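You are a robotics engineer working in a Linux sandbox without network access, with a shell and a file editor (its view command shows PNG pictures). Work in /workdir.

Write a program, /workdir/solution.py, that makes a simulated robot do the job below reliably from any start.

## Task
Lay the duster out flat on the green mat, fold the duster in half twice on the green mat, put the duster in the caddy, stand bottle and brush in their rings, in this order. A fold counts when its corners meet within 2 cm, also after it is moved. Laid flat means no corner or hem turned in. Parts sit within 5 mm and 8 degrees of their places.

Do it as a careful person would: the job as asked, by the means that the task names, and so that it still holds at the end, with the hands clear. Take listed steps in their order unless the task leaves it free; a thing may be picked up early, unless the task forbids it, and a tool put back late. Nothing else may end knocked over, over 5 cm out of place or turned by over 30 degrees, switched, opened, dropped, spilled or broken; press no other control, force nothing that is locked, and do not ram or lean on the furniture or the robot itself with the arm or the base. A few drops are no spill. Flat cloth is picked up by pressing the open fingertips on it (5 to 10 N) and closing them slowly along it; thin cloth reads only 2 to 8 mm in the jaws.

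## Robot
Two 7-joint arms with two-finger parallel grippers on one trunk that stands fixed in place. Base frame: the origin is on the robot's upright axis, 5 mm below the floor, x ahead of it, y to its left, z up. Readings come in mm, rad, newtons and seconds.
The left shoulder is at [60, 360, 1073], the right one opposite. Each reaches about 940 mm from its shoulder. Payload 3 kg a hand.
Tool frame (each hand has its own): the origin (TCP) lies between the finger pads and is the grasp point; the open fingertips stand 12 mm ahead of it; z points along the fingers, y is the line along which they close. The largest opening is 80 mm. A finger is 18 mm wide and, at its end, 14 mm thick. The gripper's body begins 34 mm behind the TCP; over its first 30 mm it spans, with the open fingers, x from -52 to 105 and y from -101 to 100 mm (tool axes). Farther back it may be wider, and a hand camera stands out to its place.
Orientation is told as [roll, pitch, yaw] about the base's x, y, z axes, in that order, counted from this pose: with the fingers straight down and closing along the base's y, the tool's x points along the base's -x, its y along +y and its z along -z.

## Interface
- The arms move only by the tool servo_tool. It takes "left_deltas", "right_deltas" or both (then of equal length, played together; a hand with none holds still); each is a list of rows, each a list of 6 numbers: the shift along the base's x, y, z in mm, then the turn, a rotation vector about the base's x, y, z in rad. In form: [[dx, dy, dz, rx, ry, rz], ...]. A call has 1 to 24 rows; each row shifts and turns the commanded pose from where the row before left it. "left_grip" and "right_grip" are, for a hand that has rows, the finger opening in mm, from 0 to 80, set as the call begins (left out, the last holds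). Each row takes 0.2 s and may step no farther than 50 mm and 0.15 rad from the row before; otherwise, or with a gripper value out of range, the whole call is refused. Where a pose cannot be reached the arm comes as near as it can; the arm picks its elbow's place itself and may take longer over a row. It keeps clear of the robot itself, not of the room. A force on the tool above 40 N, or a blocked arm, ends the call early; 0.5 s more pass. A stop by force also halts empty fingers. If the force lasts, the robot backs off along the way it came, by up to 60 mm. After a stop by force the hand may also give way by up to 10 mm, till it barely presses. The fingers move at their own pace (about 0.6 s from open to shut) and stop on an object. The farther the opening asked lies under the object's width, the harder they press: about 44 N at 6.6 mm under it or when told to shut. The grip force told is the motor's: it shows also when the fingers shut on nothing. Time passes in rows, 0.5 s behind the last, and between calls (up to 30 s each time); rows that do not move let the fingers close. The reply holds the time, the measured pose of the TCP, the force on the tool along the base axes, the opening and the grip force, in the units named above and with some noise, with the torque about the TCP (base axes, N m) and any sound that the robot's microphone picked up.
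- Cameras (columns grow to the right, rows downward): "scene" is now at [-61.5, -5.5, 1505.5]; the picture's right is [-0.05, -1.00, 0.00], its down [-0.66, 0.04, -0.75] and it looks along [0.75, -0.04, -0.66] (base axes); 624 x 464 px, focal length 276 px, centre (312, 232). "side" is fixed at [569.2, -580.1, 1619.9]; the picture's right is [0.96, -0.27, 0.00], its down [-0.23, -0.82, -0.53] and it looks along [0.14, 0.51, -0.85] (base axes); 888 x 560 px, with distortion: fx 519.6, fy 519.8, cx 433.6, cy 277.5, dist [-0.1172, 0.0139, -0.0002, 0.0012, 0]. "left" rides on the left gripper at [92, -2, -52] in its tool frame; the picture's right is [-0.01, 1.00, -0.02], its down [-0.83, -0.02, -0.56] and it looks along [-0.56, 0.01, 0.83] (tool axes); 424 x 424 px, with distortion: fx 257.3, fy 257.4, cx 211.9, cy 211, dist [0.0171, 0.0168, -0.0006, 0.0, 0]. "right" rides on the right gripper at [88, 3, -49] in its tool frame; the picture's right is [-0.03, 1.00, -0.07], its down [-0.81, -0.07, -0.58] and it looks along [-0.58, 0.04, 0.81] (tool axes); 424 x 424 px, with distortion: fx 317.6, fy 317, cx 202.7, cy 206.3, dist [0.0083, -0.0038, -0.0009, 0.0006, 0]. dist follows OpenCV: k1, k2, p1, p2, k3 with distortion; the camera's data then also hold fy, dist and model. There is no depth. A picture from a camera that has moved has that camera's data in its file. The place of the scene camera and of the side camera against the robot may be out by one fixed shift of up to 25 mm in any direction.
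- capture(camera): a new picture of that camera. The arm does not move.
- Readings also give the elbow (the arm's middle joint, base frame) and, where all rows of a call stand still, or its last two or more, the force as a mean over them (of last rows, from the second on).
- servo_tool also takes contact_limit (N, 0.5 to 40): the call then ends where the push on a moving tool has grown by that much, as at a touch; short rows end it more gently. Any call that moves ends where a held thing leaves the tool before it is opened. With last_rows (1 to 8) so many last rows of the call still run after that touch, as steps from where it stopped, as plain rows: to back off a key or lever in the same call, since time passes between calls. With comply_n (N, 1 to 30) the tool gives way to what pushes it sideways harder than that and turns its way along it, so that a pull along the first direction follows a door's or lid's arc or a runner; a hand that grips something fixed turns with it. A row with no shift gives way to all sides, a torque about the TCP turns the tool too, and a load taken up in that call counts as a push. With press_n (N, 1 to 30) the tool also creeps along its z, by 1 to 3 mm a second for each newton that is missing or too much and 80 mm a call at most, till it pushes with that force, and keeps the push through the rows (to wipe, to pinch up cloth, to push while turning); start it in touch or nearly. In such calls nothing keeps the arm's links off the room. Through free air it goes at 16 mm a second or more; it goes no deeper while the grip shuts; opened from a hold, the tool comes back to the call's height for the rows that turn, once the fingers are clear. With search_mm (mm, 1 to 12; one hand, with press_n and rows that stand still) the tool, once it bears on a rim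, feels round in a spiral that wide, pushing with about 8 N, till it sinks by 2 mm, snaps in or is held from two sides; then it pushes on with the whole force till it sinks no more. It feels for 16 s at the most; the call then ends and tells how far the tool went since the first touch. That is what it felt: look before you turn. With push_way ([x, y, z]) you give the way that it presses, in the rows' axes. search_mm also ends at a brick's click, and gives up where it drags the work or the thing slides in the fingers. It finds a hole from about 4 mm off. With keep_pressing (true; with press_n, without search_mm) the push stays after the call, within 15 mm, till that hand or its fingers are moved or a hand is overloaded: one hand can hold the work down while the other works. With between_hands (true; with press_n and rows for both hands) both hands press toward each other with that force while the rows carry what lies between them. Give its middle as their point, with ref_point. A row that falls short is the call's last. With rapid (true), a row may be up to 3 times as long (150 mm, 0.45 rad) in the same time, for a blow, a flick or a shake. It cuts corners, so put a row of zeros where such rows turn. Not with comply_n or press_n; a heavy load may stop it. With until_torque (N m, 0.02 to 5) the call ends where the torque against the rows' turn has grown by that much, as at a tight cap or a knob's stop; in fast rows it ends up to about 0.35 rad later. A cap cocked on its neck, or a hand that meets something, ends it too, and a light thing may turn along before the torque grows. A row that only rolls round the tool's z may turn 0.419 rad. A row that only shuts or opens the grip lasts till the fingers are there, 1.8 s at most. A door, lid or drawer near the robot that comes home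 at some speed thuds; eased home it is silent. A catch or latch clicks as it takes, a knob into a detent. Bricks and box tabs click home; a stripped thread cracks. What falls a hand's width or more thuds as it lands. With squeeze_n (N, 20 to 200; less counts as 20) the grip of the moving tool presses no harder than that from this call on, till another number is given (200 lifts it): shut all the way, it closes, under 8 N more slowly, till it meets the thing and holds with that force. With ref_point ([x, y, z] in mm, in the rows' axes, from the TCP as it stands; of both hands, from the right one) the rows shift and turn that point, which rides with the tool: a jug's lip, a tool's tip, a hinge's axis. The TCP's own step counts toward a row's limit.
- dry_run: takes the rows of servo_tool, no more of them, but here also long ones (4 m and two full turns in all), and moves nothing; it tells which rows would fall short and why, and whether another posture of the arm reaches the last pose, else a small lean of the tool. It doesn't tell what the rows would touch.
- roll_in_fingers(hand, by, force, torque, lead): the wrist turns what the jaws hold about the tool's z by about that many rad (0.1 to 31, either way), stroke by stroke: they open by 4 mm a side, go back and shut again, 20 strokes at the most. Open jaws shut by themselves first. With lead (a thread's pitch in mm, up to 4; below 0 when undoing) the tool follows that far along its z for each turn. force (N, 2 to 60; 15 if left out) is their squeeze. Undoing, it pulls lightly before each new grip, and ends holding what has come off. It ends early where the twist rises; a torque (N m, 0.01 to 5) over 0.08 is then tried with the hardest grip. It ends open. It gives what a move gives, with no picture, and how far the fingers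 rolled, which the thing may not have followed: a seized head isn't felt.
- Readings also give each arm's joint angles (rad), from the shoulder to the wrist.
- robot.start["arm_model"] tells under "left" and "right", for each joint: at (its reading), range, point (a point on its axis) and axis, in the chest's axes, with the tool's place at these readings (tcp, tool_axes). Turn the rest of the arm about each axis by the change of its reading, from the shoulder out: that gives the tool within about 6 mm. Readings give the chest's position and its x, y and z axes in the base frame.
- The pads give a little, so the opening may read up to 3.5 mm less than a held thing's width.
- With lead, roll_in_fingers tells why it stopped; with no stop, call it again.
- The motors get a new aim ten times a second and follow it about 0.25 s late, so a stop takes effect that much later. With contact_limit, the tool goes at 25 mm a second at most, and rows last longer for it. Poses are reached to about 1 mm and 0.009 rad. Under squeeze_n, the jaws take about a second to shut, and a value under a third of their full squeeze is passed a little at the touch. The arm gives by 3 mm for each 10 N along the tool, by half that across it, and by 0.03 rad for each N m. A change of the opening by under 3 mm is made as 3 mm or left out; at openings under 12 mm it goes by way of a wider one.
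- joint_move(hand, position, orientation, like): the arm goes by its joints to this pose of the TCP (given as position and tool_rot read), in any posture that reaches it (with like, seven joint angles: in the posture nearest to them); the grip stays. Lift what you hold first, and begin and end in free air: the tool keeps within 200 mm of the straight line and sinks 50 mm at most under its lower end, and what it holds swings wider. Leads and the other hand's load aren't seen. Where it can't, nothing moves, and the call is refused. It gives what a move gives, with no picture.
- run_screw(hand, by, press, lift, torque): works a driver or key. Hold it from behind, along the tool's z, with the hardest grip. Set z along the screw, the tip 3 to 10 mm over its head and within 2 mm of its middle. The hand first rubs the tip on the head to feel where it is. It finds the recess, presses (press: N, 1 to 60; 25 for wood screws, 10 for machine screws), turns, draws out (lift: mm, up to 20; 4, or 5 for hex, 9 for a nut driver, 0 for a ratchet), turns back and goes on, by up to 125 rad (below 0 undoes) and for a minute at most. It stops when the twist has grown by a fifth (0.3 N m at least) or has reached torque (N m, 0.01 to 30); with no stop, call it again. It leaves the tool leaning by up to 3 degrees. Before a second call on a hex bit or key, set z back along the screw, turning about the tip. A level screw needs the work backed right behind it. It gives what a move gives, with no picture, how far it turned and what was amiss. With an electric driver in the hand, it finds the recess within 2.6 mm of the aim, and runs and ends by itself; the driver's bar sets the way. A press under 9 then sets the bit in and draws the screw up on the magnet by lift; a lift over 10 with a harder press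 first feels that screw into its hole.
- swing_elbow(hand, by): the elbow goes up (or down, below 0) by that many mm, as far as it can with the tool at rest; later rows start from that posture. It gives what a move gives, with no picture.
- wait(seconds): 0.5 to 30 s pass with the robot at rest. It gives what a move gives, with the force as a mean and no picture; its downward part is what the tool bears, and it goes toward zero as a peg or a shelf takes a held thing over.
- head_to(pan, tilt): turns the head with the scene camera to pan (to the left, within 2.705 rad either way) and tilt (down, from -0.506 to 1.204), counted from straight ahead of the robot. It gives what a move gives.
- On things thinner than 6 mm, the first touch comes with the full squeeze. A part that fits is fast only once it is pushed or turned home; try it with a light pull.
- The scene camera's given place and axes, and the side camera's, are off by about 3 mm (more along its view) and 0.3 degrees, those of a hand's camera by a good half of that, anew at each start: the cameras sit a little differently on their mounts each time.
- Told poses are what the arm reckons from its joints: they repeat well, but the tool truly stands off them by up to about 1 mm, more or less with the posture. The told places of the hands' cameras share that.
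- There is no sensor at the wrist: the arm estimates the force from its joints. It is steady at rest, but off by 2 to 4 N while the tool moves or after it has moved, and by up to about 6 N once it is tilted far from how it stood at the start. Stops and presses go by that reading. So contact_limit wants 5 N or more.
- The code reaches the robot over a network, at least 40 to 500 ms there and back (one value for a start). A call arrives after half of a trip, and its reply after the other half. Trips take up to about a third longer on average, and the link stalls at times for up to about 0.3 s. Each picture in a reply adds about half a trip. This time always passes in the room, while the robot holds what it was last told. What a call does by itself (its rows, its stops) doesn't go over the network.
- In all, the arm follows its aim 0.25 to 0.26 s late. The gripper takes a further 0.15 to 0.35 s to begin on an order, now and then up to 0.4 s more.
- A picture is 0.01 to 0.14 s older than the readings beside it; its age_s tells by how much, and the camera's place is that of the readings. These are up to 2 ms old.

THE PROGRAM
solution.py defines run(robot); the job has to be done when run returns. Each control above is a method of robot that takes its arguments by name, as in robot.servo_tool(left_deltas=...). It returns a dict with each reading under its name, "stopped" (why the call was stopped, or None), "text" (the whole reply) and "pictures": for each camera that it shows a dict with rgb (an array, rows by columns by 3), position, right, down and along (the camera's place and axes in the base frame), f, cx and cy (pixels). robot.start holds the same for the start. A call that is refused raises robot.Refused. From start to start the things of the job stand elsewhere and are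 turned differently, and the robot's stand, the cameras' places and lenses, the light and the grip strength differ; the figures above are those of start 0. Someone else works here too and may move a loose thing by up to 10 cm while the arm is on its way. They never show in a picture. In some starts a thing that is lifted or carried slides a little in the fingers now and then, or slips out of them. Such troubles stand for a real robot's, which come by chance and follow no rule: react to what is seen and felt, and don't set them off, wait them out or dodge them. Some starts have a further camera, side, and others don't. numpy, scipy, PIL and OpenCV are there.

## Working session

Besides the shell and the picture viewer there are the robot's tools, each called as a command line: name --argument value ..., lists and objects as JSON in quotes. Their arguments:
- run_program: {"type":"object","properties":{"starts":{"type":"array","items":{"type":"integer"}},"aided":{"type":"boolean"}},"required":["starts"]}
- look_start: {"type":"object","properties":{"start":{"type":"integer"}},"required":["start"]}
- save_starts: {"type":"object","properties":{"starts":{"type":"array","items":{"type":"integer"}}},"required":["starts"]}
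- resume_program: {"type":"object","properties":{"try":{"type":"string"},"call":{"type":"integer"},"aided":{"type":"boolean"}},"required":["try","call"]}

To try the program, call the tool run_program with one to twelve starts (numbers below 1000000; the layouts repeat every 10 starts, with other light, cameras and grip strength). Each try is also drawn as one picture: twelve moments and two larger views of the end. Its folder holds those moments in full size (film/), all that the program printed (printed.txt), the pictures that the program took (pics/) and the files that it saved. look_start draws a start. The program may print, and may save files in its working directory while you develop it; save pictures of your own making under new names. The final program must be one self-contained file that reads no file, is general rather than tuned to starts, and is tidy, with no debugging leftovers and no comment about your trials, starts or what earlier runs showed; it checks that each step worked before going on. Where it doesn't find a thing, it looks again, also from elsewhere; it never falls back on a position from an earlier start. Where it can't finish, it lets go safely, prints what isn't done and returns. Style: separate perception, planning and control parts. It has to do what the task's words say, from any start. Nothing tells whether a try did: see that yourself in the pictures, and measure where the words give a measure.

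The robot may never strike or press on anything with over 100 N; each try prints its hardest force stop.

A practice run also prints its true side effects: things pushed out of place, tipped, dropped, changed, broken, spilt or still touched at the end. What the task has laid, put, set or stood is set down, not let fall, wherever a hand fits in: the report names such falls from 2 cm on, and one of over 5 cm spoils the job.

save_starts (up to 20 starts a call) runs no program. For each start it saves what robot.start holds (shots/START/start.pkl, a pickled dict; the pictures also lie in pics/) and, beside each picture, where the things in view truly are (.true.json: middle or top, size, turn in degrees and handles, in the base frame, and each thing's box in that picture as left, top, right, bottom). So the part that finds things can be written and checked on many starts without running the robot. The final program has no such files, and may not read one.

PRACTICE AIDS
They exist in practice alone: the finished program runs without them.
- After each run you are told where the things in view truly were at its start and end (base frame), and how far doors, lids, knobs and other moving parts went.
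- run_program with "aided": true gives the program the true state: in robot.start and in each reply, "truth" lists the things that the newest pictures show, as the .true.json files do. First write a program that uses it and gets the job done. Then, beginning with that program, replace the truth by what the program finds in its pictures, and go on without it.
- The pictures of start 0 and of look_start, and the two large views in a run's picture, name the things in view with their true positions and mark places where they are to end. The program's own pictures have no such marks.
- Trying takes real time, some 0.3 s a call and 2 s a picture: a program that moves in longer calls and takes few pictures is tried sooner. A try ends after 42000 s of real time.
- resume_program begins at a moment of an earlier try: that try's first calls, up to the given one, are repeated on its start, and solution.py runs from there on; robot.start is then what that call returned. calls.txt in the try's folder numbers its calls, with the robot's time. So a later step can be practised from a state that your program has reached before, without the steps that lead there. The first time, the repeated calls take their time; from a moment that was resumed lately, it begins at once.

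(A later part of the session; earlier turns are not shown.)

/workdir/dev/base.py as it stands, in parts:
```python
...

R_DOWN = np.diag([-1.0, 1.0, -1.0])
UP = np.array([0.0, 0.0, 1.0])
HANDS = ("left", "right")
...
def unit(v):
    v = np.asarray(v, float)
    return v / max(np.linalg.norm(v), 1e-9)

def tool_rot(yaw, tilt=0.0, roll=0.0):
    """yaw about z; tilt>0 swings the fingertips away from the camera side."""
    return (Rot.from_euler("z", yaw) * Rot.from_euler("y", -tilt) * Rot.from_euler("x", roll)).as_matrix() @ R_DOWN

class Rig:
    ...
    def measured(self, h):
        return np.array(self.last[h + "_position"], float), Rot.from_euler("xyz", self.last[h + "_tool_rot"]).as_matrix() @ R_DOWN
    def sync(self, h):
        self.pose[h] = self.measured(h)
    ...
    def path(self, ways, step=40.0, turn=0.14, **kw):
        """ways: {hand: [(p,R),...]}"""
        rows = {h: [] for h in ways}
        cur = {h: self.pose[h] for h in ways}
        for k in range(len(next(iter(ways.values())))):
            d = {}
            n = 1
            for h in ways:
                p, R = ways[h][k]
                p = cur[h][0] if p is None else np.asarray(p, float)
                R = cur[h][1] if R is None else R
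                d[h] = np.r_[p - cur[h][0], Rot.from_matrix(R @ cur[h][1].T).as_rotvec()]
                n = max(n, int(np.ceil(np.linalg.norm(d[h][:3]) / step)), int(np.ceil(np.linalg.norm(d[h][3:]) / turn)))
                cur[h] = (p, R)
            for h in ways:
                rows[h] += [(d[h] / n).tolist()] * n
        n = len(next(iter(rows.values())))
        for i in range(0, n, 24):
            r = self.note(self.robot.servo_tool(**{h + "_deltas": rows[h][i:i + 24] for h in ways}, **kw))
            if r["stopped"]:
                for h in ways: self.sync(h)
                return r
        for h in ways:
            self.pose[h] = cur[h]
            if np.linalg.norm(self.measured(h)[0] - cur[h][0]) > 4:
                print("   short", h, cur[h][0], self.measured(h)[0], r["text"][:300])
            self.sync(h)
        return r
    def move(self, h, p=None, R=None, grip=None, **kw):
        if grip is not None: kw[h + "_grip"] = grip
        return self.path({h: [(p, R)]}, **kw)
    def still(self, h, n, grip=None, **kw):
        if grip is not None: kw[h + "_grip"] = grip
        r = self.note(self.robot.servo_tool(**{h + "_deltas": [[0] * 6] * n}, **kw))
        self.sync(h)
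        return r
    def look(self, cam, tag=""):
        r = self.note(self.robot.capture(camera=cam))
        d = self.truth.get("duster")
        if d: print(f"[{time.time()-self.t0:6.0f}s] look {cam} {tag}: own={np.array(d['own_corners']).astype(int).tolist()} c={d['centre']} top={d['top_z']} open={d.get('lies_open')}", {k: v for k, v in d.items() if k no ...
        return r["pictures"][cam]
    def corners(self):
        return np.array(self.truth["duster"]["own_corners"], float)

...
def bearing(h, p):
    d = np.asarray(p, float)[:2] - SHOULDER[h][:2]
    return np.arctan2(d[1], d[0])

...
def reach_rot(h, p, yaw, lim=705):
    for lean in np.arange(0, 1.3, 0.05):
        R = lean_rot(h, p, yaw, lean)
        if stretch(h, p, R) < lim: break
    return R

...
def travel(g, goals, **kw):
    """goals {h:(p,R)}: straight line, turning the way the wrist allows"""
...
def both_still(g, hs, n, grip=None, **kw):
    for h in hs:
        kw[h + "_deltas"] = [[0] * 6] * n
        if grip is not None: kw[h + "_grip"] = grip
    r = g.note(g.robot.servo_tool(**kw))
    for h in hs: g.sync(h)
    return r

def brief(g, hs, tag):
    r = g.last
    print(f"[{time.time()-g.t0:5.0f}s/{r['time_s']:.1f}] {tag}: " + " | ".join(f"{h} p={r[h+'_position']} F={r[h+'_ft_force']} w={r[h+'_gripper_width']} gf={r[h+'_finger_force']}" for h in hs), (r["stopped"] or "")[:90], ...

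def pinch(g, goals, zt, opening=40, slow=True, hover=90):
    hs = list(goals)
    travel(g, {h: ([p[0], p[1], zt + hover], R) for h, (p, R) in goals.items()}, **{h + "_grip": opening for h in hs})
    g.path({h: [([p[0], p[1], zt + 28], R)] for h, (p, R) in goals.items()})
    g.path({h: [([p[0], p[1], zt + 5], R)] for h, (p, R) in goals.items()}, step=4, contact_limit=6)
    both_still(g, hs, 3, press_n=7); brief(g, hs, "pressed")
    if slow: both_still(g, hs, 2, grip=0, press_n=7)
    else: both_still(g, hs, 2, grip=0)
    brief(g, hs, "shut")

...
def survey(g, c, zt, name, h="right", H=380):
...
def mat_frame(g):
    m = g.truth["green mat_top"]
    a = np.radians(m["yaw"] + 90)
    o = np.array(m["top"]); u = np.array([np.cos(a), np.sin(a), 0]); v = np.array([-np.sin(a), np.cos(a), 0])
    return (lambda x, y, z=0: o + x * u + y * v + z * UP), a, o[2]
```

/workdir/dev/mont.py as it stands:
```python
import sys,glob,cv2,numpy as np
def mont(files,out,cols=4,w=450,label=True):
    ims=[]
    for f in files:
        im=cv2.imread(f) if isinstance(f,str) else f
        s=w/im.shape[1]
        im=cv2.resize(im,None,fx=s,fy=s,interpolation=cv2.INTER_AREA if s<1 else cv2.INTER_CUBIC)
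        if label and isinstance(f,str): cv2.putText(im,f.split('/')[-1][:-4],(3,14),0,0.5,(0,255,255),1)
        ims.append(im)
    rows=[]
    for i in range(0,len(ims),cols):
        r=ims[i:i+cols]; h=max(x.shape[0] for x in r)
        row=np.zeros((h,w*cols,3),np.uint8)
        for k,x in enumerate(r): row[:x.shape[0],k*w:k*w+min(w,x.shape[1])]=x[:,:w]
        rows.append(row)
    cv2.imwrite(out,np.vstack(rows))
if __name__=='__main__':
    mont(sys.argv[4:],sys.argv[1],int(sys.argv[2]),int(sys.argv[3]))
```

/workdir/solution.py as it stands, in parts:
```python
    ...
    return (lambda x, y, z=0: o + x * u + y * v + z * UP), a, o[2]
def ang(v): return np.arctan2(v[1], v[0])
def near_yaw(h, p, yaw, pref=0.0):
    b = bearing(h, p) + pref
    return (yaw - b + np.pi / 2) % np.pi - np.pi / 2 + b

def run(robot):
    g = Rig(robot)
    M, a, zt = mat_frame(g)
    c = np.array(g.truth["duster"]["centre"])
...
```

run_program --starts '[0,1,2,4,6,8]' --aided true

```text
start 0: the program ran to its end; ended at 62 s after 37 calls; force stops 0; side effects: none; picture: runs/003_start0/film.png
truly, at the start (base frame, mm): duster middle [757.0, -393.0, 763.0], its own corners [[747.0, -414.0, 747.0], [868.0, -434.0, 748.0], [732.0, -291.0, 749.0], [609.0, -460.0, 749.0]], 36% lying open; green mat top [772.0, -140.0, 745.0], turned -85.0 degrees; caddy top [666.0, 158.0, 749.0], turned -84.0 degrees; caddy middle [706.0, 162.0, 765.0], turned -84.0 degrees; shelf cleaner bottle middle [794.0, 369.0, 816.0], turned -98.0 degrees; round shelf brush middle [667.0, 312.0, 793.0], turned -75.0 degrees
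truly, at the end (base frame, mm): duster middle [758.0, -2.0, 762.0], its own corners [[807.0, -24.0, 748.0], [873.0, 85.0, 776.0], [606.0, 28.0, 767.0], [770.0, 62.0, 748.0]], 36% lying open; green mat top [772.0, -140.0, 745.0], turned -85.0 degrees; caddy top [668.0, 165.0, 749.0], turned -85.0 degrees; caddy middle [708.0, 168.0, 765.0], turned -85.0 degrees; shelf cleaner bottle middle [794.0, 369.0, 816.0], turned -98.0 degrees; round shelf brush middle [667.0, 312.0, 793.0], turned -75.0 degrees
.9]
left_tool_rot: [0.0, 0.0, -0.499]
left_ft_force: [1.4, 0.7, -1.1]
left_moment: [-0.05, 0.07, 0.08]
left_gripper_width: 80.0
left_finger_force: 0.1
left_joint angles: [0.117, -0.457, -0.038, 2.595, -0.019, 1.004, -0.407]
left_elbow: [-5.1, 370.9, 139
[    74s] look right dragged: own=[[714, -345, 748], [844, -170, 750], [627, 30, 766], [534, -131, 695]] c=[687.0, -133.0, 751.0] top=779.0 open=0.71 {}
[   91s/37.4] pressed: left p=[632.4, 18.8, 762.1] F=[0.4, 2.8, 8.2] w=40.0 gf=0.0 | right p=[545.8, -131.1, 756.5] F=[-2.3, -3.1, 2.2] w=40.0 gf=0.0 
[  102s/40.2] shut: left p=[633.4, 19.2, 762.4] F=[2.4, 2.9, 6.5] w=5.1 gf=44.4 | right p=[546.4, -131.4, 749.0] F=[-2.1, -5.3, 5.2] w=0.0 gf=33.6 
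   short left [633.4  19.2 822.4] [631.3  19.8 817.2] time_s: 41.4
left_position: [631.3, 19.8, 817.2]
left_tool_rot: [-0.003, -0.003, -1.22]
left_ft_force: [1.4, 3.1, 0.2]
left_moment: [-0.31, 0.13, -0.29]
left_gripper_width: 5.1
left_finger_force: 43.8
left_joint angles: [0.386, 0.702, 0.166, 1.742, -0.155, 0.71, -0.59]
left_elbow: [301.0, 247.0, 126
[  120s/44.9] up: left p=[658.1, 14.3, 1126.0] F=[0.9, -0.4, -0.1] w=4.8 gf=44.2 | right p=[683.0, -252.3, 1126.9] F=[-1.2, -1.5, 0.1] w=0.0 gf=33.7 
[   121s] look scene : own=[[646, -36, 775], [697, 59, 846], [653, 20, 1123], [628, 42, 933]] c=[683.0, -5.0, 961.0] top=1132.0 open=0.14 {}
[  124s/46.2] up: left p=[656.7, 25.4, 1125.3] F=[0.3, -0.4, -0.1] w=4.8 gf=44.5 | right p=[682.6, -263.3, 1125.5] F=[-2.9, -1.5, 1.3] w=0.0 gf=34.4 
[   125s] look scene : own=[[650, -34, 773], [711, 64, 843], [652, 31, 1121], [631, 51, 929]] c=[685.0, 3.0, 960.0] top=1130.0 open=0.14 {}
[   127s] look side : own=[[650, -34, 773], [709, 64, 843], [652, 31, 1122], [630, 48, 929]] c=[686.0, 3.0, 960.0] top=1130.0 open=0.14 {}
[  133s/48.8] out: left p=[846.5, 42.7, 1084.6] F=[-0.4, 0.3, 0.3] w=4.8 gf=44.6 | right p=[870.4, -246.7, 1085.4] F=[-2.2, -1.2, 0.0] w=0.0 gf=33.6 
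[   135s] look side : own=[[845, -19, 748], [891, 75, 817], [844, 48, 1079], [836, 65, 899]] c=[882.0, 20.0, 933.0] top=1101.0 open=0.14 {}
[  149s/53.0] laid: left p=[598.5, 20.3, 763.9] F=[0.7, 1.6, 2.1] w=4.8 gf=44.2 | right p=[623.8, -268.7, 762.3] F=[-0.5, -0.9, 0.8] w=0.0 gf=34.5 
[   151s] look side : own=[[807, -24, 748], [872, 84, 776], [594, 25, 760], [770, 61, 748]] c=[757.0, -1.0, 762.0] top=792.0 open=0.34 {}
[   164s] look right laid: own=[[807, -24, 748], [873, 85, 776], [606, 28, 767], [770, 62, 748]] c=[758.0, -2.0, 762.0] top=791.0 open=0.36 {}

start 1: the program ran to its end; ended at 64 s after 37 calls; force stops 0; side effects: none; picture: runs/003_start1/film.png
truly, at the start (base frame, mm): duster middle [824.0, -272.0, 763.0], its own corners [[815.0, -294.0, 745.0], [937.0, -311.0, 745.0], [765.0, -173.0, 747.0], [689.0, -323.0, 748.0]], 32% lying open; green mat top [754.0, 8.0, 742.0], turned -80.0 degrees; caddy top [721.0, 304.0, 746.0], turned -60.0 degrees; caddy middle [756.0, 324.0, 762.0], turned -60.0 degrees; shelf cleaner bottle middle [732.0, 487.0, 813.0], turned -61.0 degrees; round shelf brush middle [619.0, 444.0, 790.0], turned -88.0 degrees
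truly, at the end (base frame, mm): duster middle [756.0, 137.0, 758.0], its own corners [[715.0, 78.0, 745.0], [828.0, 243.0, 780.0], [564.0, 161.0, 757.0], [808.0, 222.0, 761.0]], 31% lying open; green mat top [754.0, 8.0, 742.0], turned -80.0 degrees; caddy top [721.0, 304.0, 746.0], turned -60.0 degrees; caddy middle [756.0, 324.0, 762.0], turned -60.0 degrees; shelf cleaner bottle middle [732.0, 487.0, 813.0], turned -61.0 degrees; round shelf brush middle [619.0, 444.0, 790.0], turned -88.0 degrees
truly, parts that move: ceiling light switch turns from -7 (shut) to 7 (open) degrees: 7 at the start, 7 to 7 on the way, 7 at the end; shelf light switch turns from -7 (shut) to 7 (open) degrees: 7 at the start, 7 to 7 on the way, 7 at the end
[     3s] look right : own=[[815, -294, 745], [937, -311, 745], [765, -173, 747], [689, -323, 748]] c=[824.0, -272.0, 763.0] top=801.0 open=0.32 {}
[     5s] look right heap: own=[[815, -294, 745], [937, -311, 745], [765, -173, 747], [689, -323, 748]] c=[824.0, -272.0, 763.0] top=801.0 open=0.32 {}
[   18s/12.3] pressed: right p=[771.1, -183.1, 758.5] F=[0.0, 1.9, 6.2] w=40.1 gf=0.7 
[   23s/13.8] shut: right p=[772.1, -182.5, 758.5] F=[-0.8, 2.2, 6.3] w=3.7 gf=35.9 
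[    53s] look right dragged: own=[[812, -219, 745], [879, 68, 745], [594, 169, 749], [534, -121, 734]] c=[704.0, -24.0, 746.0] top=756.0 open=0.89 {}
[   67s/34.9] pressed: left p=[601.0, 158.5, 757.1] F=[-1.3, -0.7, 5.3] w=40.0 gf=0.1 | right p=[543.0, -115.9, 755.4] F=[-3.4, 0.8, 4.9] w=39.4 gf=0.0 
[   87s/40.8] shut: left p=[601.8, 158.6, 757.0] F=[0.0, -0.3, 7.3] w=3.2 gf=35.7 | right p=[543.9, -115.6, 720.2] F=[0.8, 1.8, 0.6] w=0.0 gf=24.8 
[  104s/45.8] up: left p=[627.6, 152.3, 1121.8] F=[0.4, -0.9, 0.1] w=3.1 gf=36.5 | right p=[674.2, -112.2, 1119.9] F=[-0.1, 0.2, 0.2] w=0.0 gf=24.7 
[   105s] look scene : own=[[690, 37, 745], [672, 211, 842], [616, 160, 1123], [659, 204, 854]] c=[653.0, 130.0, 909.0] top=1123.0 open=0.14 {}
[  109s/47.4] up: left p=[625.1, 163.9, 1122.9] F=[0.2, -2.0, -0.5] w=3.1 gf=35.6 | right p=[676.0, -122.6, 1122.7] F=[0.9, 0.8, -0.5] w=0.0 gf=25.6 
[   110s] look scene : own=[[692, 41, 745], [675, 224, 844], [614, 171, 1123], [665, 213, 855]] c=[650.0, 143.0, 910.0] top=1123.0 open=0.15 {}
[   111s] look side : own=[[692, 41, 745], [679, 221, 843], [614, 171, 1123], [669, 211, 854]] c=[651.0, 143.0, 910.0] top=1123.0 open=0.15 {}
[  120s/50.5] out: left p=[812.3, 195.7, 1081.9] F=[-0.9, -0.1, 0.0] w=3.1 gf=36.0 | right p=[862.3, -89.1, 1081.5] F=[-0.7, 0.6, 0.9] w=0.0 gf=25.0 
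[   122s] look side : own=[[735, 78, 745], [882, 254, 806], [801, 204, 1082], [864, 239, 816]] c=[823.0, 169.0, 874.0] top=1083.0 open=0.15 {}
[  134s/55.0] laid: left p=[565.8, 153.2, 760.5] F=[0.0, -0.3, 0.7] w=3.1 gf=35.9 | right p=[615.7, -133.6, 760.5] F=[-0.7, 0.1, 0.9] w=0.0 gf=24.9 
[   136s] look side : own=[[714, 79, 745], [828, 243, 780], [555, 161, 761], [807, 222, 760]] c=[754.0, 138.0, 759.0] top=793.0 open=0.3 {}
[   147s] look right laid: own=[[715, 78, 745], [828, 243, 780], [564, 161, 757], [808, 222, 761]] c=[756.0, 137.0, 758.0] top=791.0 open=0.31 {}

start 2: the program ran to its end; ended at 69 s after 37 calls; force stops 0; side effects: none; picture: runs/003_start2/film.png
truly, at the start (base frame, mm): duster middle [795.0, -375.0, 764.0], its own corners [[777.0, -391.0, 747.0], [872.0, -480.0, 748.0], [825.0, -267.0, 749.0], [646.0, -338.0, 750.0]], 34% lying open; green mat top [766.0, -156.0, 745.0], turned -94.0 degrees; caddy top [714.0, 167.0, 749.0], turned -95.0 degrees; caddy middle [754.0, 163.0, 765.0], turned -95.0 degrees; shelf cleaner bottle middle [860.0, 314.0, 816.0], turned -81.0 degrees; round shelf brush middle [728.0, 339.0, 793.0], turned -88.0 degrees
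truly, at the end (base frame, mm): duster middle [751.0, -126.0, 749.0], its own corners [[796.0, -263.0, 748.0], [914.0, 17.0, 748.0], [611.0, 33.0, 752.0], [586.0, -267.0, 752.0]], 87% lying open; green mat top [766.0, -156.0, 745.0], turned -94.0 degrees; caddy top [714.0, 167.0, 749.0], turned -95.0 degrees; caddy middle [754.0, 163.0, 765.0], turned -95.0 degrees; shelf cleaner bottle middle [860.0, 314.0, 816.0], turned -81.0 degrees; round shelf brush middle [728.0, 339.0, 793.0], turned -88.0 degrees
truly, parts that move: ceiling light switch turns from -7 (shut) to 7 (open) degrees: 7 at the start, 7 to 7 on the way, 7 at the end; shelf light switch turns from -7 (shut) to 7 (open) degrees: 7 at the start, 7 to 7 on the way, 7 at the end
] c=[795.0, -375.0, 764.0] top=803.0 open=0.34 {}
[   17s/11.4] pressed: right p=[822.2, -277.9, 760.5] F=[1.6, 1.2, 6.1] w=40.1 gf=0.3 
[   36s/17.1] shut: right p=[822.9, -277.6, 760.6] F=[-0.5, 0.9, 6.9] w=4.0 gf=12.3 
[    64s] look right dragged: own=[[808, -390, 748], [920, -112, 748], [645, 28, 750], [553, -251, 750]] c=[731.0, -181.0, 749.0] top=762.0 open=0.88 {}
[   77s/38.1] pressed: left p=[649.3, 16.9, 757.0] F=[-4.4, 2.7, 7.4] w=40.1 gf=0.6 | right p=[564.4, -246.2, 760.2] F=[-0.5, -0.1, 5.0] w=39.9 gf=0.1 
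[  102s/43.8] shut: left p=[650.4, 16.7, 757.1] F=[-2.3, 0.9, 6.6] w=3.1 gf=37.1 | right p=[564.5, -246.2, 760.1] F=[-2.0, 0.1, 6.8] w=4.0 gf=8.6 
   short left [650.4  16.7 817.1] [648.6  17.2 812.8] time_s: 45.1
left_position: [648.6, 17.2, 812.8]
left_tool_rot: [0.0, -0.002, -1.178]
left_ft_force: [-0.9, 1.0, -1.5]
left_moment: [-0.13, -0.24, -0.25]
left_gripper_width: 3.1
left_finger_force: 37.3
left_joint angles: [0.394, 0.752, 0.15, 1.662, -0.152, 0.738, -0.562]
left_elbow: [309.0, 243.0, 1
[  119s/48.3] up: left p=[677.6, 15.9, 1125.2] F=[-1.5, 0.5, -0.7] w=3.1 gf=37.2 | right p=[659.9, -254.0, 1124.7] F=[-0.1, 0.0, 1.2] w=3.1 gf=5.6 
[   120s] look scene : own=[[616, -245, 813], [698, 39, 839], [671, 25, 1121], [651, -262, 1120]] c=[684.0, -116.0, 971.0] top=1129.0 open=0.15 {}
[  125s/49.6] up: left p=[678.8, 24.7, 1124.4] F=[-1.3, -2.8, -0.5] w=3.1 gf=37.1 | right p=[658.1, -262.4, 1124.9] F=[1.3, 3.4, -0.6] w=3.4 gf=6.2 
[   126s] look scene : own=[[630, -250, 812], [706, 40, 837], [672, 33, 1120], [649, -271, 1121]] c=[684.0, -114.0, 974.0] top=1128.0 open=0.11 {}
[   128s] look side : own=[[626, -250, 811], [714, 38, 837], [672, 33, 1120], [648, -271, 1121]] c=[685.0, -114.0, 974.0] top=1128.0 open=0.11 {}
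[  136s/52.1] out: left p=[866.4, 11.1, 1085.9] F=[-1.3, -0.3, -0.7] w=3.1 gf=37.1 | right p=[847.6, -276.8, 1086.1] F=[-1.0, 4.2, 0.5] w=3.4 gf=6.6 
[   138s] look side : own=[[834, -238, 775], [932, 39, 823], [863, 18, 1077], [839, -285, 1080]] c=[885.0, -120.0, 947.0] top=1100.0 open=0.13 {}
[  152s/56.4] laid: left p=[620.0, 30.1, 762.9] F=[-0.2, -2.7, 0.2] w=3.1 gf=37.4 | right p=[598.7, -259.6, 762.4] F=[2.6, 2.7, 2.2] w=3.4 gf=6.7 
[   154s] look side : own=[[796, -263, 748], [914, 18, 748], [613, 39, 758], [590, -268, 758]] c=[751.0, -125.0, 750.0] top=766.0 open=0.85 {}
[   173s] look right laid: own=[[796, -263, 748], [914, 17, 748], [611, 33, 752], [586, -267, 752]] c=[751.0, -126.0, 749.0] top=765.0 open=0.87 {}

start 4: the program ran to its end; ended at 70 s after 37 calls; force stops 0; side effects: none; picture: runs/003_start4/film.png
truly, at the start (base frame, mm): duster middle [687.0, -403.0, 756.0], its own corners [[671.0, -418.0, 742.0], [751.0, -511.0, 742.0], [724.0, -240.0, 744.0], [542.0, -360.0, 743.0]], 42% lying open; green mat top [748.0, -194.0, 739.0], turned -96.0 degrees; caddy top [718.0, 86.0, 743.0], turned -72.0 degrees; caddy middle [756.0, 99.0, 759.0], turned -72.0 degrees; shelf cleaner bottle middle [854.0, 301.0, 810.0], turned -112.0 degrees; round shelf brush middle [746.0, 310.0, 787.0], turned -135.0 degrees
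truly, at the end (base frame, mm): duster middle [793.0, -55.0, 753.0], its own corners [[792.0, -112.0, 742.0], [834.0, 24.0, 742.0], [600.0, 1.0, 745.0], [768.0, 24.0, 742.0]], 38% lying open; green mat top [748.0, -194.0, 739.0], turned -96.0 degrees; caddy top [726.0, 141.0, 743.0], turned -82.0 degrees; caddy middle [765.0, 146.0, 759.0], turned -82.0 degrees; shelf cleaner bottle middle [854.0, 301.0, 810.0], turned -112.0 degrees; round shelf brush middle [746.0, 310.0, 787.0], turned -135.0 degrees
truly, parts that move: ceiling light switch turns from -7 (shut) to 7 (open) degrees: 7 at the start, 7 to 7 on the way, 7 at the end; shelf light switch turns from -7 (shut) to 7 (open) degrees: 7 at the start, 7 to 7 on the way, 7 at the end
-224.0, 742.0] top=754.0 open=0.89 {}
[   81s/41.2] pressed: left p=[627.5, -18.0, 753.5] F=[-1.0, 0.1, 6.0] w=40.0 gf=0.0 | right p=[513.6, -256.5, 753.9] F=[-1.2, 0.4, 7.1] w=39.7 gf=0.0 
[   94s/44.7] shut: left p=[628.4, -17.8, 753.4] F=[1.5, -0.2, 6.8] w=4.1 gf=33.4 | right p=[512.4, -257.1, 725.2] F=[-4.9, 1.5, 1.6] w=0.0 gf=26.8 
   short left [628.4 -17.8 813.4] [627.3 -17.4 808.9] time_s: 46.0
left_position: [627.3, -17.4, 808.9]
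left_tool_rot: [0.0, -0.002, -1.365]
left_ft_force: [0.6, -0.5, 0.1]
left_moment: [0.05, 0.05, 0.1]
left_gripper_width: 4.1
left_finger_force: 34.3
left_joint angles: [0.216, 0.812, 0.426, 1.646, -0.44, 0.778, -0.522]
left_elbow: [327.1, 266.0, 1236.
[  107s/49.1] up: left p=[665.3, -19.5, 1119.6] F=[0.5, -0.5, 0.1] w=4.1 gf=34.0 | right p=[638.0, -287.4, 1119.9] F=[0.6, 0.9, -0.4] w=0.0 gf=25.9 
[   109s] look scene : own=[[682, -138, 742], [691, 35, 833], [658, -10, 1119], [686, 37, 850]] c=[680.0, -47.0, 903.0] top=1119.0 open=0.15 {}
[  113s/50.8] up: left p=[667.3, -10.0, 1118.5] F=[0.4, -0.2, 0.6] w=4.1 gf=34.5 | right p=[636.7, -297.7, 1118.4] F=[-0.6, 1.4, -1.6] w=0.0 gf=26.7 
[   114s] look scene : own=[[685, -137, 742], [703, 52, 835], [660, -1, 1118], [699, 53, 852]] c=[682.0, -34.0, 902.0] top=1118.0 open=0.17 {}
[   116s] look side : own=[[685, -137, 742], [713, 42, 833], [660, -1, 1118], [708, 44, 851]] c=[683.0, -36.0, 902.0] top=1118.0 open=0.16 {}
[  127s/54.8] out: left p=[854.8, -30.2, 1079.6] F=[0.6, 0.7, 0.1] w=3.8 gf=33.7 | right p=[824.7, -317.6, 1079.8] F=[0.6, 0.1, 0.4] w=0.0 gf=26.9 
[   129s] look side : own=[[809, -120, 742], [920, 15, 812], [850, -22, 1072], [916, 18, 825]] c=[875.0, -55.0, 881.0] top=1089.0 open=0.13 {}
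[  143s/60.2] laid: left p=[607.6, -3.1, 756.7] F=[1.2, -1.0, 0.7] w=3.8 gf=34.5 | right p=[578.1, -291.1, 755.9] F=[-0.7, 1.3, -0.1] w=0.0 gf=26.3 
[   145s] look side : own=[[792, -112, 742], [834, 24, 742], [600, 6, 756], [768, 24, 742]] c=[791.0, -56.0, 754.0] top=789.0 open=0.37 {}
   short left [606.4  -5.4 839.3] [608.1  -2.  836. ] time_s: 63.5
left_position: [608.1, -2.0, 836.0]
left_tool_rot: [0.002, 0.001, -0.888]
left_ft_force: [0.7, -1.1, -0.4]
left_moment: [0.09, 0.08, -0.08]
left_gripper_width: 40.0
left_finger_force: 0.2
left_joint angles: [0.241, 0.679, 0.377, 1.775, -0.349, 0.754, -0.089]
left_elbow: [304.0, 269.1, 1
[   156s] look right laid: own=[[792, -112, 742], [834, 24, 742], [600, 1, 745], [768, 24, 742]] c=[793.0, -55.0, 753.0] top=789.0 open=0.38 {}

start 6: the program ran to its end; ended at 65 s after 37 calls; force stops 0; side effects: none; picture: runs/003_start6/film.png
truly, at the start (base frame, mm): duster middle [766.0, -407.0, 751.0], its own corners [[746.0, -419.0, 734.0], [843.0, -494.0, 734.0], [769.0, -278.0, 735.0], [604.0, -402.0, 736.0]], 34% lying open; green mat top [775.0, -153.0, 731.0], turned -90.0 degrees; caddy top [710.0, 172.0, 735.0], turned -90.0 degrees; caddy middle [750.0, 172.0, 751.0], turned -90.0 degrees; shelf cleaner bottle middle [845.0, 346.0, 802.0], turned -115.0 degrees; round shelf brush middle [703.0, 339.0, 779.0], turned -67.0 degrees
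truly, at the end (base frame, mm): duster middle [795.0, -7.0, 745.0], its own corners [[783.0, -112.0, 734.0], [847.0, 14.0, 748.0], [612.0, 30.0, 739.0], [757.0, 32.0, 734.0]], 35% lying open; green mat top [775.0, -153.0, 731.0], turned -90.0 degrees; caddy top [710.0, 172.0, 735.0], turned -90.0 degrees; caddy middle [750.0, 172.0, 751.0], turned -90.0 degrees; shelf cleaner bottle middle [845.0, 346.0, 802.0], turned -115.0 degrees; round shelf brush middle [703.0, 339.0, 779.0], turned -67.0 degrees
truly, parts that move: ceiling light switch turns from -7 (shut) to 7 (open) degrees: 7 at the start, 7 to 7 on the way, 7 at the end; shelf light switch turns from -7 (shut) to 7 (open) degrees: 7 at the start, 7 to 7 on the way, 7 at the end
5], [604, -402, 736]] c=[766.0, -407.0, 751.0] top=791.0 open=0.34 {}
[   19s/13.8] pressed: right p=[768.9, -290.7, 746.2] F=[-2.0, -0.3, 6.2] w=39.8 gf=0.1 
[   25s/15.5] shut: right p=[769.0, -290.2, 746.4] F=[-1.1, 0.0, 6.7] w=3.9 gf=37.2 
   short right [ 769.  -270.2  786.4] [ 768.2 -270.7  781.7] time_s: 16.8
left_position: [449.5, 330.1, 1049.8]
left_tool_rot: [-0.003, 0.002, -0.499]
left_ft_force: [-0.6, 0.3, -0.3]
left_moment: [-0.19, 0.16, -0.04]
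left_gripper_width: 80.0
left_finger_force: 0.1
left_joint angles: [-0.244, -0.478, 0.305, 2.59, 0.168, 1.021, -0.56]
left_elbow: [-7.1, 318.0,
[    59s] look right dragged: own=[[782, -374, 734], [845, -182, 736], [646, 46, 744], [535, -215, 705]] c=[709.0, -165.0, 736.0] top=753.0 open=0.76 {}
[   73s/36.7] pressed: left p=[650.2, 34.0, 746.3] F=[-1.2, 1.3, 5.2] w=39.8 gf=0.1 | right p=[546.1, -211.8, 745.1] F=[-0.3, -0.4, 3.8] w=39.6 gf=0.5 
[   88s/40.8] shut: left p=[650.4, 33.8, 746.4] F=[-1.2, 0.0, 8.4] w=3.0 gf=37.3 | right p=[546.2, -211.7, 716.3] F=[-0.6, 1.7, 0.2] w=0.0 gf=28.6 
[  106s/46.4] up: left p=[674.8, 13.0, 1109.4] F=[0.8, 0.4, -0.9] w=2.8 gf=37.0 | right p=[675.2, -258.8, 1111.8] F=[0.7, -0.1, 0.1] w=0.0 gf=28.3 
[   108s] look scene : own=[[703, -124, 734], [664, -4, 810], [664, 24, 1104], [740, 36, 840]] c=[692.0, -11.0, 885.0] top=1109.0 open=0.18 {}
[  112s/47.9] up: left p=[675.4, 21.6, 1111.0] F=[-1.0, 0.4, -1.9] w=2.8 gf=37.6 | right p=[675.1, -268.0, 1111.2] F=[0.6, 0.8, 0.1] w=0.0 gf=28.6 
[   113s] look scene : own=[[705, -120, 734], [663, 7, 812], [665, 32, 1106], [734, 50, 841]] c=[692.0, -2.0, 887.0] top=1111.0 open=0.18 {}
[   115s] look side : own=[[705, -120, 734], [665, 9, 812], [665, 32, 1106], [737, 49, 841]] c=[692.0, -3.0, 887.0] top=1110.0 open=0.18 {}
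[  124s/51.2] out: left p=[864.5, 22.2, 1071.8] F=[-0.4, -0.8, -0.9] w=2.8 gf=36.8 | right p=[865.3, -267.2, 1070.6] F=[-1.1, 0.3, 1.0] w=0.0 gf=28.2 
[   126s] look side : own=[[801, -98, 734], [906, 17, 787], [858, 31, 1060], [824, 55, 807]] c=[884.0, -4.0, 864.0] top=1077.0 open=0.18 {}
[  139s/55.8] laid: left p=[616.3, 21.4, 750.0] F=[0.7, 0.3, 1.5] w=2.8 gf=37.3 | right p=[614.6, -268.8, 749.1] F=[-1.3, 0.0, 0.7] w=0.0 gf=28.6 
[   141s] look side : own=[[783, -112, 734], [846, 14, 748], [605, 32, 744], [756, 32, 734]] c=[793.0, -8.0, 745.0] top=774.0 open=0.35 {}
[   152s] look right laid: own=[[783, -112, 734], [847, 14, 748], [612, 30, 739], [757, 32, 734]] c=[795.0, -7.0, 745.0] top=774.0 open=0.35 {}

start 8: the program ran to its end; ended at 63 s after 37 calls; force stops 0; side effects: none; picture: runs/003_start8/film.png
truly, at the start (base frame, mm): duster middle [813.0, -329.0, 762.0], its own corners [[803.0, -354.0, 745.0], [920.0, -368.0, 745.0], [783.0, -219.0, 746.0], [662.0, -387.0, 747.0]], 35% lying open; green mat top [752.0, -72.0, 742.0], turned -85.0 degrees; caddy top [723.0, 235.0, 746.0], turned -83.0 degrees; caddy middle [763.0, 240.0, 762.0], turned -83.0 degrees; shelf cleaner bottle middle [771.0, 434.0, 813.0], turned -61.0 degrees; round shelf brush middle [642.0, 387.0, 790.0], turned -78.0 degrees
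truly, at the end (base frame, mm): duster middle [714.0, -41.0, 746.0], its own corners [[874.0, -186.0, 745.0], [853.0, 124.0, 745.0], [561.0, 75.0, 755.0], [571.0, -204.0, 752.0]], 91% lying open; green mat top [752.0, -72.0, 742.0], turned -85.0 degrees; caddy top [724.0, 236.0, 746.0], turned -83.0 degrees; caddy middle [763.0, 241.0, 762.0], turned -83.0 degrees; shelf cleaner bottle middle [771.0, 434.0, 813.0], turned -61.0 degrees; round shelf brush middle [642.0, 387.0, 790.0], turned -78.0 degrees
truly, parts that move: ceiling light switch turns from -7 (shut) to 7 (open) degrees: 7 at the start, 7 to 7 on the way, 7 at the end; shelf light switch turns from -7 (shut) to 7 (open) degrees: 7 at the start, 7 to 7 on the way, 7 at the end
29.0, 762.0] top=806.0 open=0.35 {}
[   18s/12.6] pressed: right p=[787.4, -230.1, 757.7] F=[-2.6, -0.3, 7.5] w=39.6 gf=0.0 
[   35s/18.4] shut: right p=[787.4, -230.2, 758.0] F=[-1.4, 0.3, 6.8] w=4.8 gf=5.5 
   short right [ 787.4 -210.2  798. ] [ 786.2 -210.4  793.3] time_s: 19.6
left_position: [450.6, 331.4, 1050.1]
left_tool_rot: [0.002, 0.0, -0.497]
left_ft_force: [0.4, 0.2, 1.4]
left_moment: [-0.04, -0.04, 0.06]
left_gripper_width: 80.0
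left_finger_force: 0.0
left_joint angles: [-0.37, -0.499, 0.424, 2.585, 0.23, 1.028, -0.611]
left_elbow: [-7.0, 298.1, 1385
[    66s] look right dragged: own=[[813, -294, 745], [887, -8, 745], [606, 103, 751], [536, -187, 746]] c=[710.0, -96.0, 746.0] top=760.0 open=0.89 {}
[   80s/38.8] pressed: left p=[612.0, 92.0, 759.7] F=[-0.1, -0.6, 6.9] w=39.6 gf=0.0 | right p=[547.1, -181.9, 757.3] F=[-2.5, -0.1, 7.1] w=39.6 gf=0.0 
[   87s/40.6] shut: left p=[611.7, 92.0, 757.6] F=[-0.4, -0.1, 7.3] w=3.7 gf=22.9 | right p=[546.9, -180.8, 758.0] F=[-1.1, 2.4, 7.0] w=3.0 gf=22.9 
[  108s/45.6] up: left p=[638.1, 83.4, 1122.3] F=[0.2, 0.9, -1.3] w=3.5 gf=23.2 | right p=[661.6, -185.4, 1122.0] F=[-0.5, 1.0, -1.1] w=2.1 gf=23.3 
[   109s] look scene : own=[[662, -197, 811], [680, 100, 824], [630, 91, 1122], [651, -198, 1116]] c=[666.0, -50.0, 963.0] top=1122.0 open=0.16 {}
[  115s/47.0] up: left p=[637.6, 92.8, 1121.7] F=[1.0, -3.4, 0.0] w=3.5 gf=23.3 | right p=[662.2, -194.7, 1122.6] F=[-1.7, 3.9, -0.3] w=1.8 gf=23.0 
[   116s] look scene : own=[[627, -195, 809], [654, 101, 823], [629, 100, 1121], [652, -206, 1116]] c=[658.0, -47.0, 966.0] top=1121.0 open=0.09 {}
[   118s] look side : own=[[628, -195, 808], [664, 100, 823], [629, 100, 1121], [652, -207, 1116]] c=[661.0, -47.0, 965.0] top=1121.0 open=0.1 {}
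[  126s/50.0] out: left p=[826.2, 109.5, 1081.6] F=[0.9, -2.3, -0.6] w=3.5 gf=22.7 | right p=[852.6, -179.1, 1081.5] F=[-1.1, 3.2, -1.3] w=2.1 gf=22.8 
[   127s] look side : own=[[826, -177, 767], [849, 124, 790], [818, 117, 1079], [844, -190, 1072]] c=[848.0, -27.0, 929.0] top=1083.0 open=0.09 {}
[  138s/54.4] laid: left p=[577.3, 88.3, 760.9] F=[0.6, -1.1, 2.1] w=3.5 gf=23.2 | right p=[603.0, -200.8, 759.9] F=[0.0, 3.8, 0.2] w=2.1 gf=22.8 
[   140s] look side : own=[[874, -186, 745], [858, 123, 745], [569, 96, 761], [592, -212, 754]] c=[718.0, -37.0, 747.0] top=768.0 open=0.89 {}
[   151s] look right laid: own=[[874, -186, 745], [853, 124, 745], [561, 75, 755], [571, -204, 752]] c=[714.0, -41.0, 746.0] top=755.0 open=0.91 {}
```

```bash
cd /workdir; ls runs; ls runs/003_start0
```

```text
002_start0
003_start0
003_start1
003_start2
003_start4
003_start6
003_start8
calls.txt
film
film.png
pics
printed.txt
solution.py
v01_heap.png
v02_dragged.png
v03_laid.png
```

```bash
cd /workdir; python3 dev/mont.py tmp/a.png 6 300 runs/003_start*/v01* runs/003_start*/v02* runs/003_start*/v03*
```

```text
(no output)
```

View /workdir/tmp/a.png

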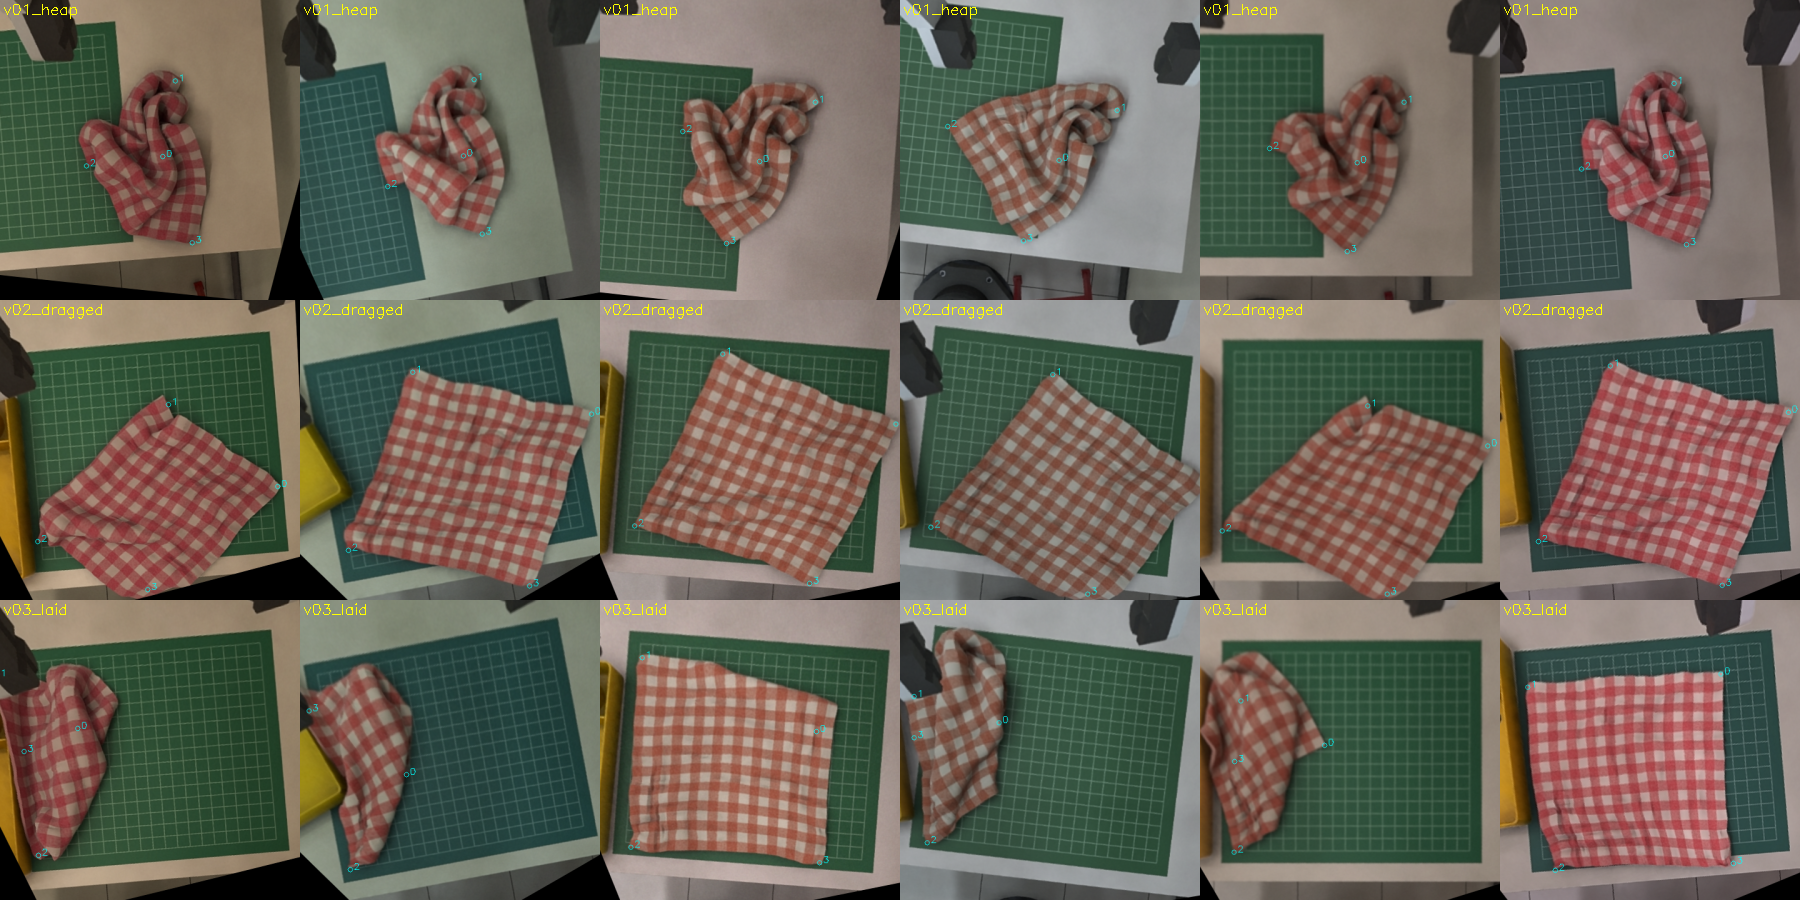

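```bash
cd /workdir/dev && python3 - <<'EOF'
s=open('base.py').read()
s=s.replace("R_DOWN = np.diag","import builtins\n_LOG=open('log.txt','w')\ndef print(*a,**k):\n    k['flush']=True\n    builtins.print(*a,file=_LOG,**k)\nR_DOWN = np.diag",1)
s=s.replace('''            if np.linalg.norm(self.measured(h)[0] - cur[h][0]) > 4:
                print("   short", h, cur[h][0], self.measured(h)[0], r["text"][:300])
            self.sync(h)
''','''            e = np.linalg.norm(self.measured(h)[0] - cur[h][0])
            if e > 7:
                print("   short", h, cur[h][0], self.measured(h)[0], [l for l in r["text"].split("\\n") if not l.startswith(("left_","right_","chest","head","time"))])
            if e > 2.5: self.sync(h)
''')
s=s.replace("def pinch(g","""def ang(v): return np.arctan2(v[1], v[0])
def near_yaw(h, p, yaw, pref=0.0):
    b = bearing(h, p) + pref
    return (yaw - b + np.pi / 2) % np.pi - np.pi / 2 + b
def gaps(g):
    C = g.corners()
    return {f"{i}{j}": round(float(np.linalg.norm(C[i]-C[j]))) for i in range(4) for j in range(i)}
def pinch(g""")
open('base.py','w').write(s)
EOF
cat > e3.py <<'EOF'
def sq_pose(C):
    c = C.mean(0)
    z = sum(np.exp(4j * (ang(q - c) - np.pi / 4)) for q in C)
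    return c, np.angle(z) / 4

def slide(g, h, p, y, q, dy, zt, press=5):
    travel(g, {h: ([p[0], p[1], zt + 60], reach_rot(h, p, y))}, **{h + "_grip": 80})
    g.move(h, [p[0], p[1], zt + 28])
    g.move(h, [p[0], p[1], zt + 5], step=4, contact_limit=5)
    g.still(h, 2, press_n=press); brief(g, [h], "pressed")
    z = g.pose[h][0][2]
    g.move(h, [q[0], q[1], z], reach_rot(h, q, y + dy), step=10, turn=0.05, press_n=press); brief(g, [h], "slid")
    g.move(h, [q[0], q[1], zt + 70])

def run(robot):
    g = Rig(robot)
    g.look("scene")
    M, a, zt = mat_frame(g)
    c, th = sq_pose(g.corners())
    slide(g, "right", c, 0.4, M(-20, -30), a - th, zt)
    survey(g, M(0, 0), zt, "slid")
    C = g.corners(); c, th = sq_pose(C)
    print("err", c - M(-20, -30), th - a)
    u = np.array([np.cos(th), np.sin(th), 0]); v = np.array([-np.sin(th), np.cos(th), 0])
    def pick(su, sv): return int(np.argmax((C - c) @ (su * u + sv * v)))
    near = {"left": pick(-1, 1), "right": pick(-1, -1)}; far = {"left": pick(1, 1), "right": pick(1, -1)}
    goals = {}; yaws = {}
    for h in HANDS:
        d = unit((c - C[near[h]]) * [1, 1, 0]); p = C[near[h]] + 12 * d; p[2] = zt
        yaws[h] = ang(d) + np.pi
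        goals[h] = (p, reach_rot(h, p, yaws[h]))
    travel(g, {"right": (goals["right"][0] + [0, 0, 120], goals["right"][1])})
    pinch(g, goals, zt)
    both_still(g, HANDS, 1, grip=0); brief(g, HANDS, "again")
    def at(x, z):
        return {h: (goals[h][0] + x * u + z * UP, reach_rot(h, goals[h][0] + x * u + z * UP, yaws[h])) for h in HANDS}
    def go(*pts, step=20):
        pts = [at(*p) for p in pts]
        g.path({h: [w[h] for w in pts] for h in HANDS}, step=step)
    go((0, 40), (-110, 60)); brief(g, HANDS, "back"); g.look("side")
    go((-50, 120), (30, 150), (110, 110), (150, 70)); brief(g, HANDS, "over"); g.look("side"); g.look("left"); g.look("right")
    C = g.corners()
    tgt = {}
    for h, s in (("left", 1), ("right", -1)):
        p = C[far[h]] - 8 * s * v; p[2] = zt + 26
        tgt[h] = [(p, reach_rot(h, p, yaws[h]))]
    g.path(tgt, step=15); brief(g, HANDS, "down"); g.look("side"); g.look("left"); g.look("right")
    both_still(g, HANDS, 2, grip=30); g.look("side")
    g.path({h: [(g.pose[h][0] + [0, 0, 80], None)] for h in HANDS}, step=20)
    travel(g, {"left": ([450, 330, 1050], tool_rot(-0.5))})
    survey(g, M(-60, 0), zt, "fold1"); g.look("side"); print(gaps(g))
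EOF
cat base.py e3.py > ../solution.py
```

```text
(no output)
```

resume_program --try "003_start8" --call 37 --aided true

```text
start 8: the program ran to its end; ended at 120 s after 36 calls; force stops 0; side effects: none; picture: runs/004_start8/film.png
truly, at the start (base frame, mm): duster middle [813.0, -329.0, 762.0], its own corners [[803.0, -354.0, 745.0], [920.0, -368.0, 745.0], [783.0, -219.0, 746.0], [662.0, -387.0, 747.0]], 35% lying open; green mat top [752.0, -72.0, 742.0], turned -85.0 degrees; caddy top [723.0, 235.0, 746.0], turned -83.0 degrees; caddy middle [763.0, 240.0, 762.0], turned -83.0 degrees; shelf cleaner bottle middle [771.0, 434.0, 813.0], turned -61.0 degrees; round shelf brush middle [642.0, 387.0, 790.0], turned -78.0 degrees
truly, at the end (base frame, mm): duster middle [721.0, -105.0, 748.0], its own corners [[773.0, -259.0, 745.0], [761.0, 49.0, 745.0], [805.0, 48.0, 748.0], [826.0, -246.0, 745.0]], 52% lying open; green mat top [752.0, -72.0, 742.0], turned -85.0 degrees; caddy top [724.0, 236.0, 746.0], turned -83.0 degrees; caddy middle [763.0, 241.0, 762.0], turned -83.0 degrees; shelf cleaner bottle middle [771.0, 434.0, 813.0], turned -61.0 degrees; round shelf brush middle [642.0, 387.0, 790.0], turned -78.0 degrees
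truly, parts that move: ceiling light switch turns from -7 (shut) to 7 (open) degrees: 7 at the start, 7 to 7 on the way, 7 at the end; shelf light switch turns from -7 (shut) to 7 (open) degrees: 7 at the start, 7 to 7 on the way, 7 at the end
```

```bash
cd /workdir; d=$(ls -d runs/004*); cut -c1-220 $d/log.txt; python3 dev/mont.py tmp/a.png 4 400 $(ls $d/pics/*side.png | tail -5) $d/v*.png $(ls $d/pics/*left.png | tail -2) $(ls $d/pics/*right.png | tail -3)
```

```text
[     1s] look scene : own=[[874, -186, 745], [853, 124, 745], [561, 75, 755], [571, -204, 752]] c=[714.0, -41.0, 746.0] top=755.0 open=0.91 {}
[    8s/68.8] pressed: right p=[715.5, -48.2, 759.0] F=[-1.8, -0.8, 5.4] w=80.0 gf=0.0 
[   13s/70.6] slid: right p=[734.7, -102.8, 758.7] F=[-0.9, 2.4, 4.4] w=80.0 gf=0.0 
[    15s] look right : own=[[895, -228, 745], [855, 82, 745], [571, 36, 752], [588, -249, 752]] c=[728.0, -86.0, 745.0] top=753.0 open=0.9 {}
[    17s] look right slid: own=[[895, -228, 745], [855, 82, 745], [571, 36, 752], [588, -249, 752]] c=[728.0, -86.0, 745.0] top=753.0 open=0.9 {}
err [-7.4 13.9  6.5] 0.016873670709313282
[   31s/90.7] pressed: left p=[580.0, 26.6, 757.6] F=[0.5, -0.7, 5.7] w=39.3 gf=0.1 | right p=[596.6, -240.1, 757.9] F=[-0.2, -1.1, 6.0] w=40.0 gf=0.1 
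[   38s/93.1] shut: left p=[580.8, 27.3, 757.6] F=[1.4, 1.9, 6.4] w=3.7 gf=22.3 | right p=[596.4, -239.7, 757.8] F=[-1.4, -0.2, 7.2] w=3.2 gf=22.8 
[   40s/93.9] again: left p=[580.8, 27.3, 757.6] F=[1.4, 2.0, 6.2] w=3.7 gf=22.8 | right p=[596.4, -239.7, 757.8] F=[-1.3, -0.3, 7.1] w=3.2 gf=23.0 
[   47s/96.2] back: left p=[470.1, 17.7, 798.4] F=[0.7, 0.4, 0.2] w=3.5 gf=22.5 | right p=[485.9, -252.0, 800.0] F=[0.9, 1.2, -0.8] w=3.2 gf=22.9 
[    48s] look side : own=[[772, -259, 745], [758, 55, 745], [464, 22, 798], [477, -262, 799]] c=[615.0, -106.0, 752.0] top=799.0 open=0.89 {}
[   60s/100.6] over: left p=[728.9, 43.7, 812.3] F=[1.0, -0.3, 1.6] w=3.5 gf=23.3 | right p=[744.7, -225.0, 809.9] F=[-1.4, -0.2, 0.1] w=3.2 gf=23.1 
[    62s] look side : own=[[772, -259, 745], [758, 55, 745], [723, 49, 811], [736, -235, 807]] c=[707.0, -97.0, 756.0] top=811.0 open=0.44 {}
[    63s] look left : own=[[772, -259, 745], [758, 55, 745], [723, 49, 811], [736, -235, 808]] c=[707.0, -97.0, 756.0] top=812.0 open=0.44 {}
[    64s] look right : own=[[772, -259, 745], [758, 55, 745], [723, 49, 812], [736, -235, 808]] c=[707.0, -97.0, 756.0] top=812.0 open=0.44 {}
[   69s/102.5] down: left p=[757.8, 42.7, 768.3] F=[0.3, -7.5, 0.4] w=3.7 gf=22.9 | right p=[770.6, -247.1, 767.4] F=[-1.3, 9.6, 2.5] w=3.7 gf=22.9 
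[    70s] look side : own=[[779, -264, 745], [760, 53, 745], [752, 47, 768], [762, -257, 766]] c=[719.0, -105.0, 749.0] top=768.0 open=0.45 {}
[    71s] look left : own=[[779, -264, 745], [760, 53, 745], [752, 48, 768], [762, -257, 766]] c=[719.0, -105.0, 749.0] top=768.0 open=0.45 {}
[    72s] look right : own=[[779, -264, 745], [760, 53, 745], [752, 48, 768], [762, -257, 766]] c=[719.0, -105.0, 749.0] top=768.0 open=0.45 {}
[    81s] look side : own=[[771, -254, 745], [761, 49, 745], [805, 48, 749], [761, -252, 763]] c=[719.0, -105.0, 749.0] top=770.0 open=0.48 {}
   short right [ 770.8 -242.5  848.7] [ 770.7 -251.7  845.7] ["left joints allow a turn about the tool's z of: [0.524, -5.76]", "right joints allow a turn about the tool's z of: [6.283, -0.175]"]
[    92s] look right fold1: own=[[773, -259, 745], [761, 49, 745], [805, 48, 748], [826, -246, 745]] c=[721.0, -105.0, 748.0] top=759.0 open=0.52 {}
[    93s] look side : own=[[773, -259, 745], [761, 49, 745], [805, 48, 748], [826, -246, 745]] c=[721.0, -105.0, 748.0] top=759.0 open=0.52 {}
{'10': 308, '20': 309, '21': 44, '30': 55, '31': 302, '32': 295}
```

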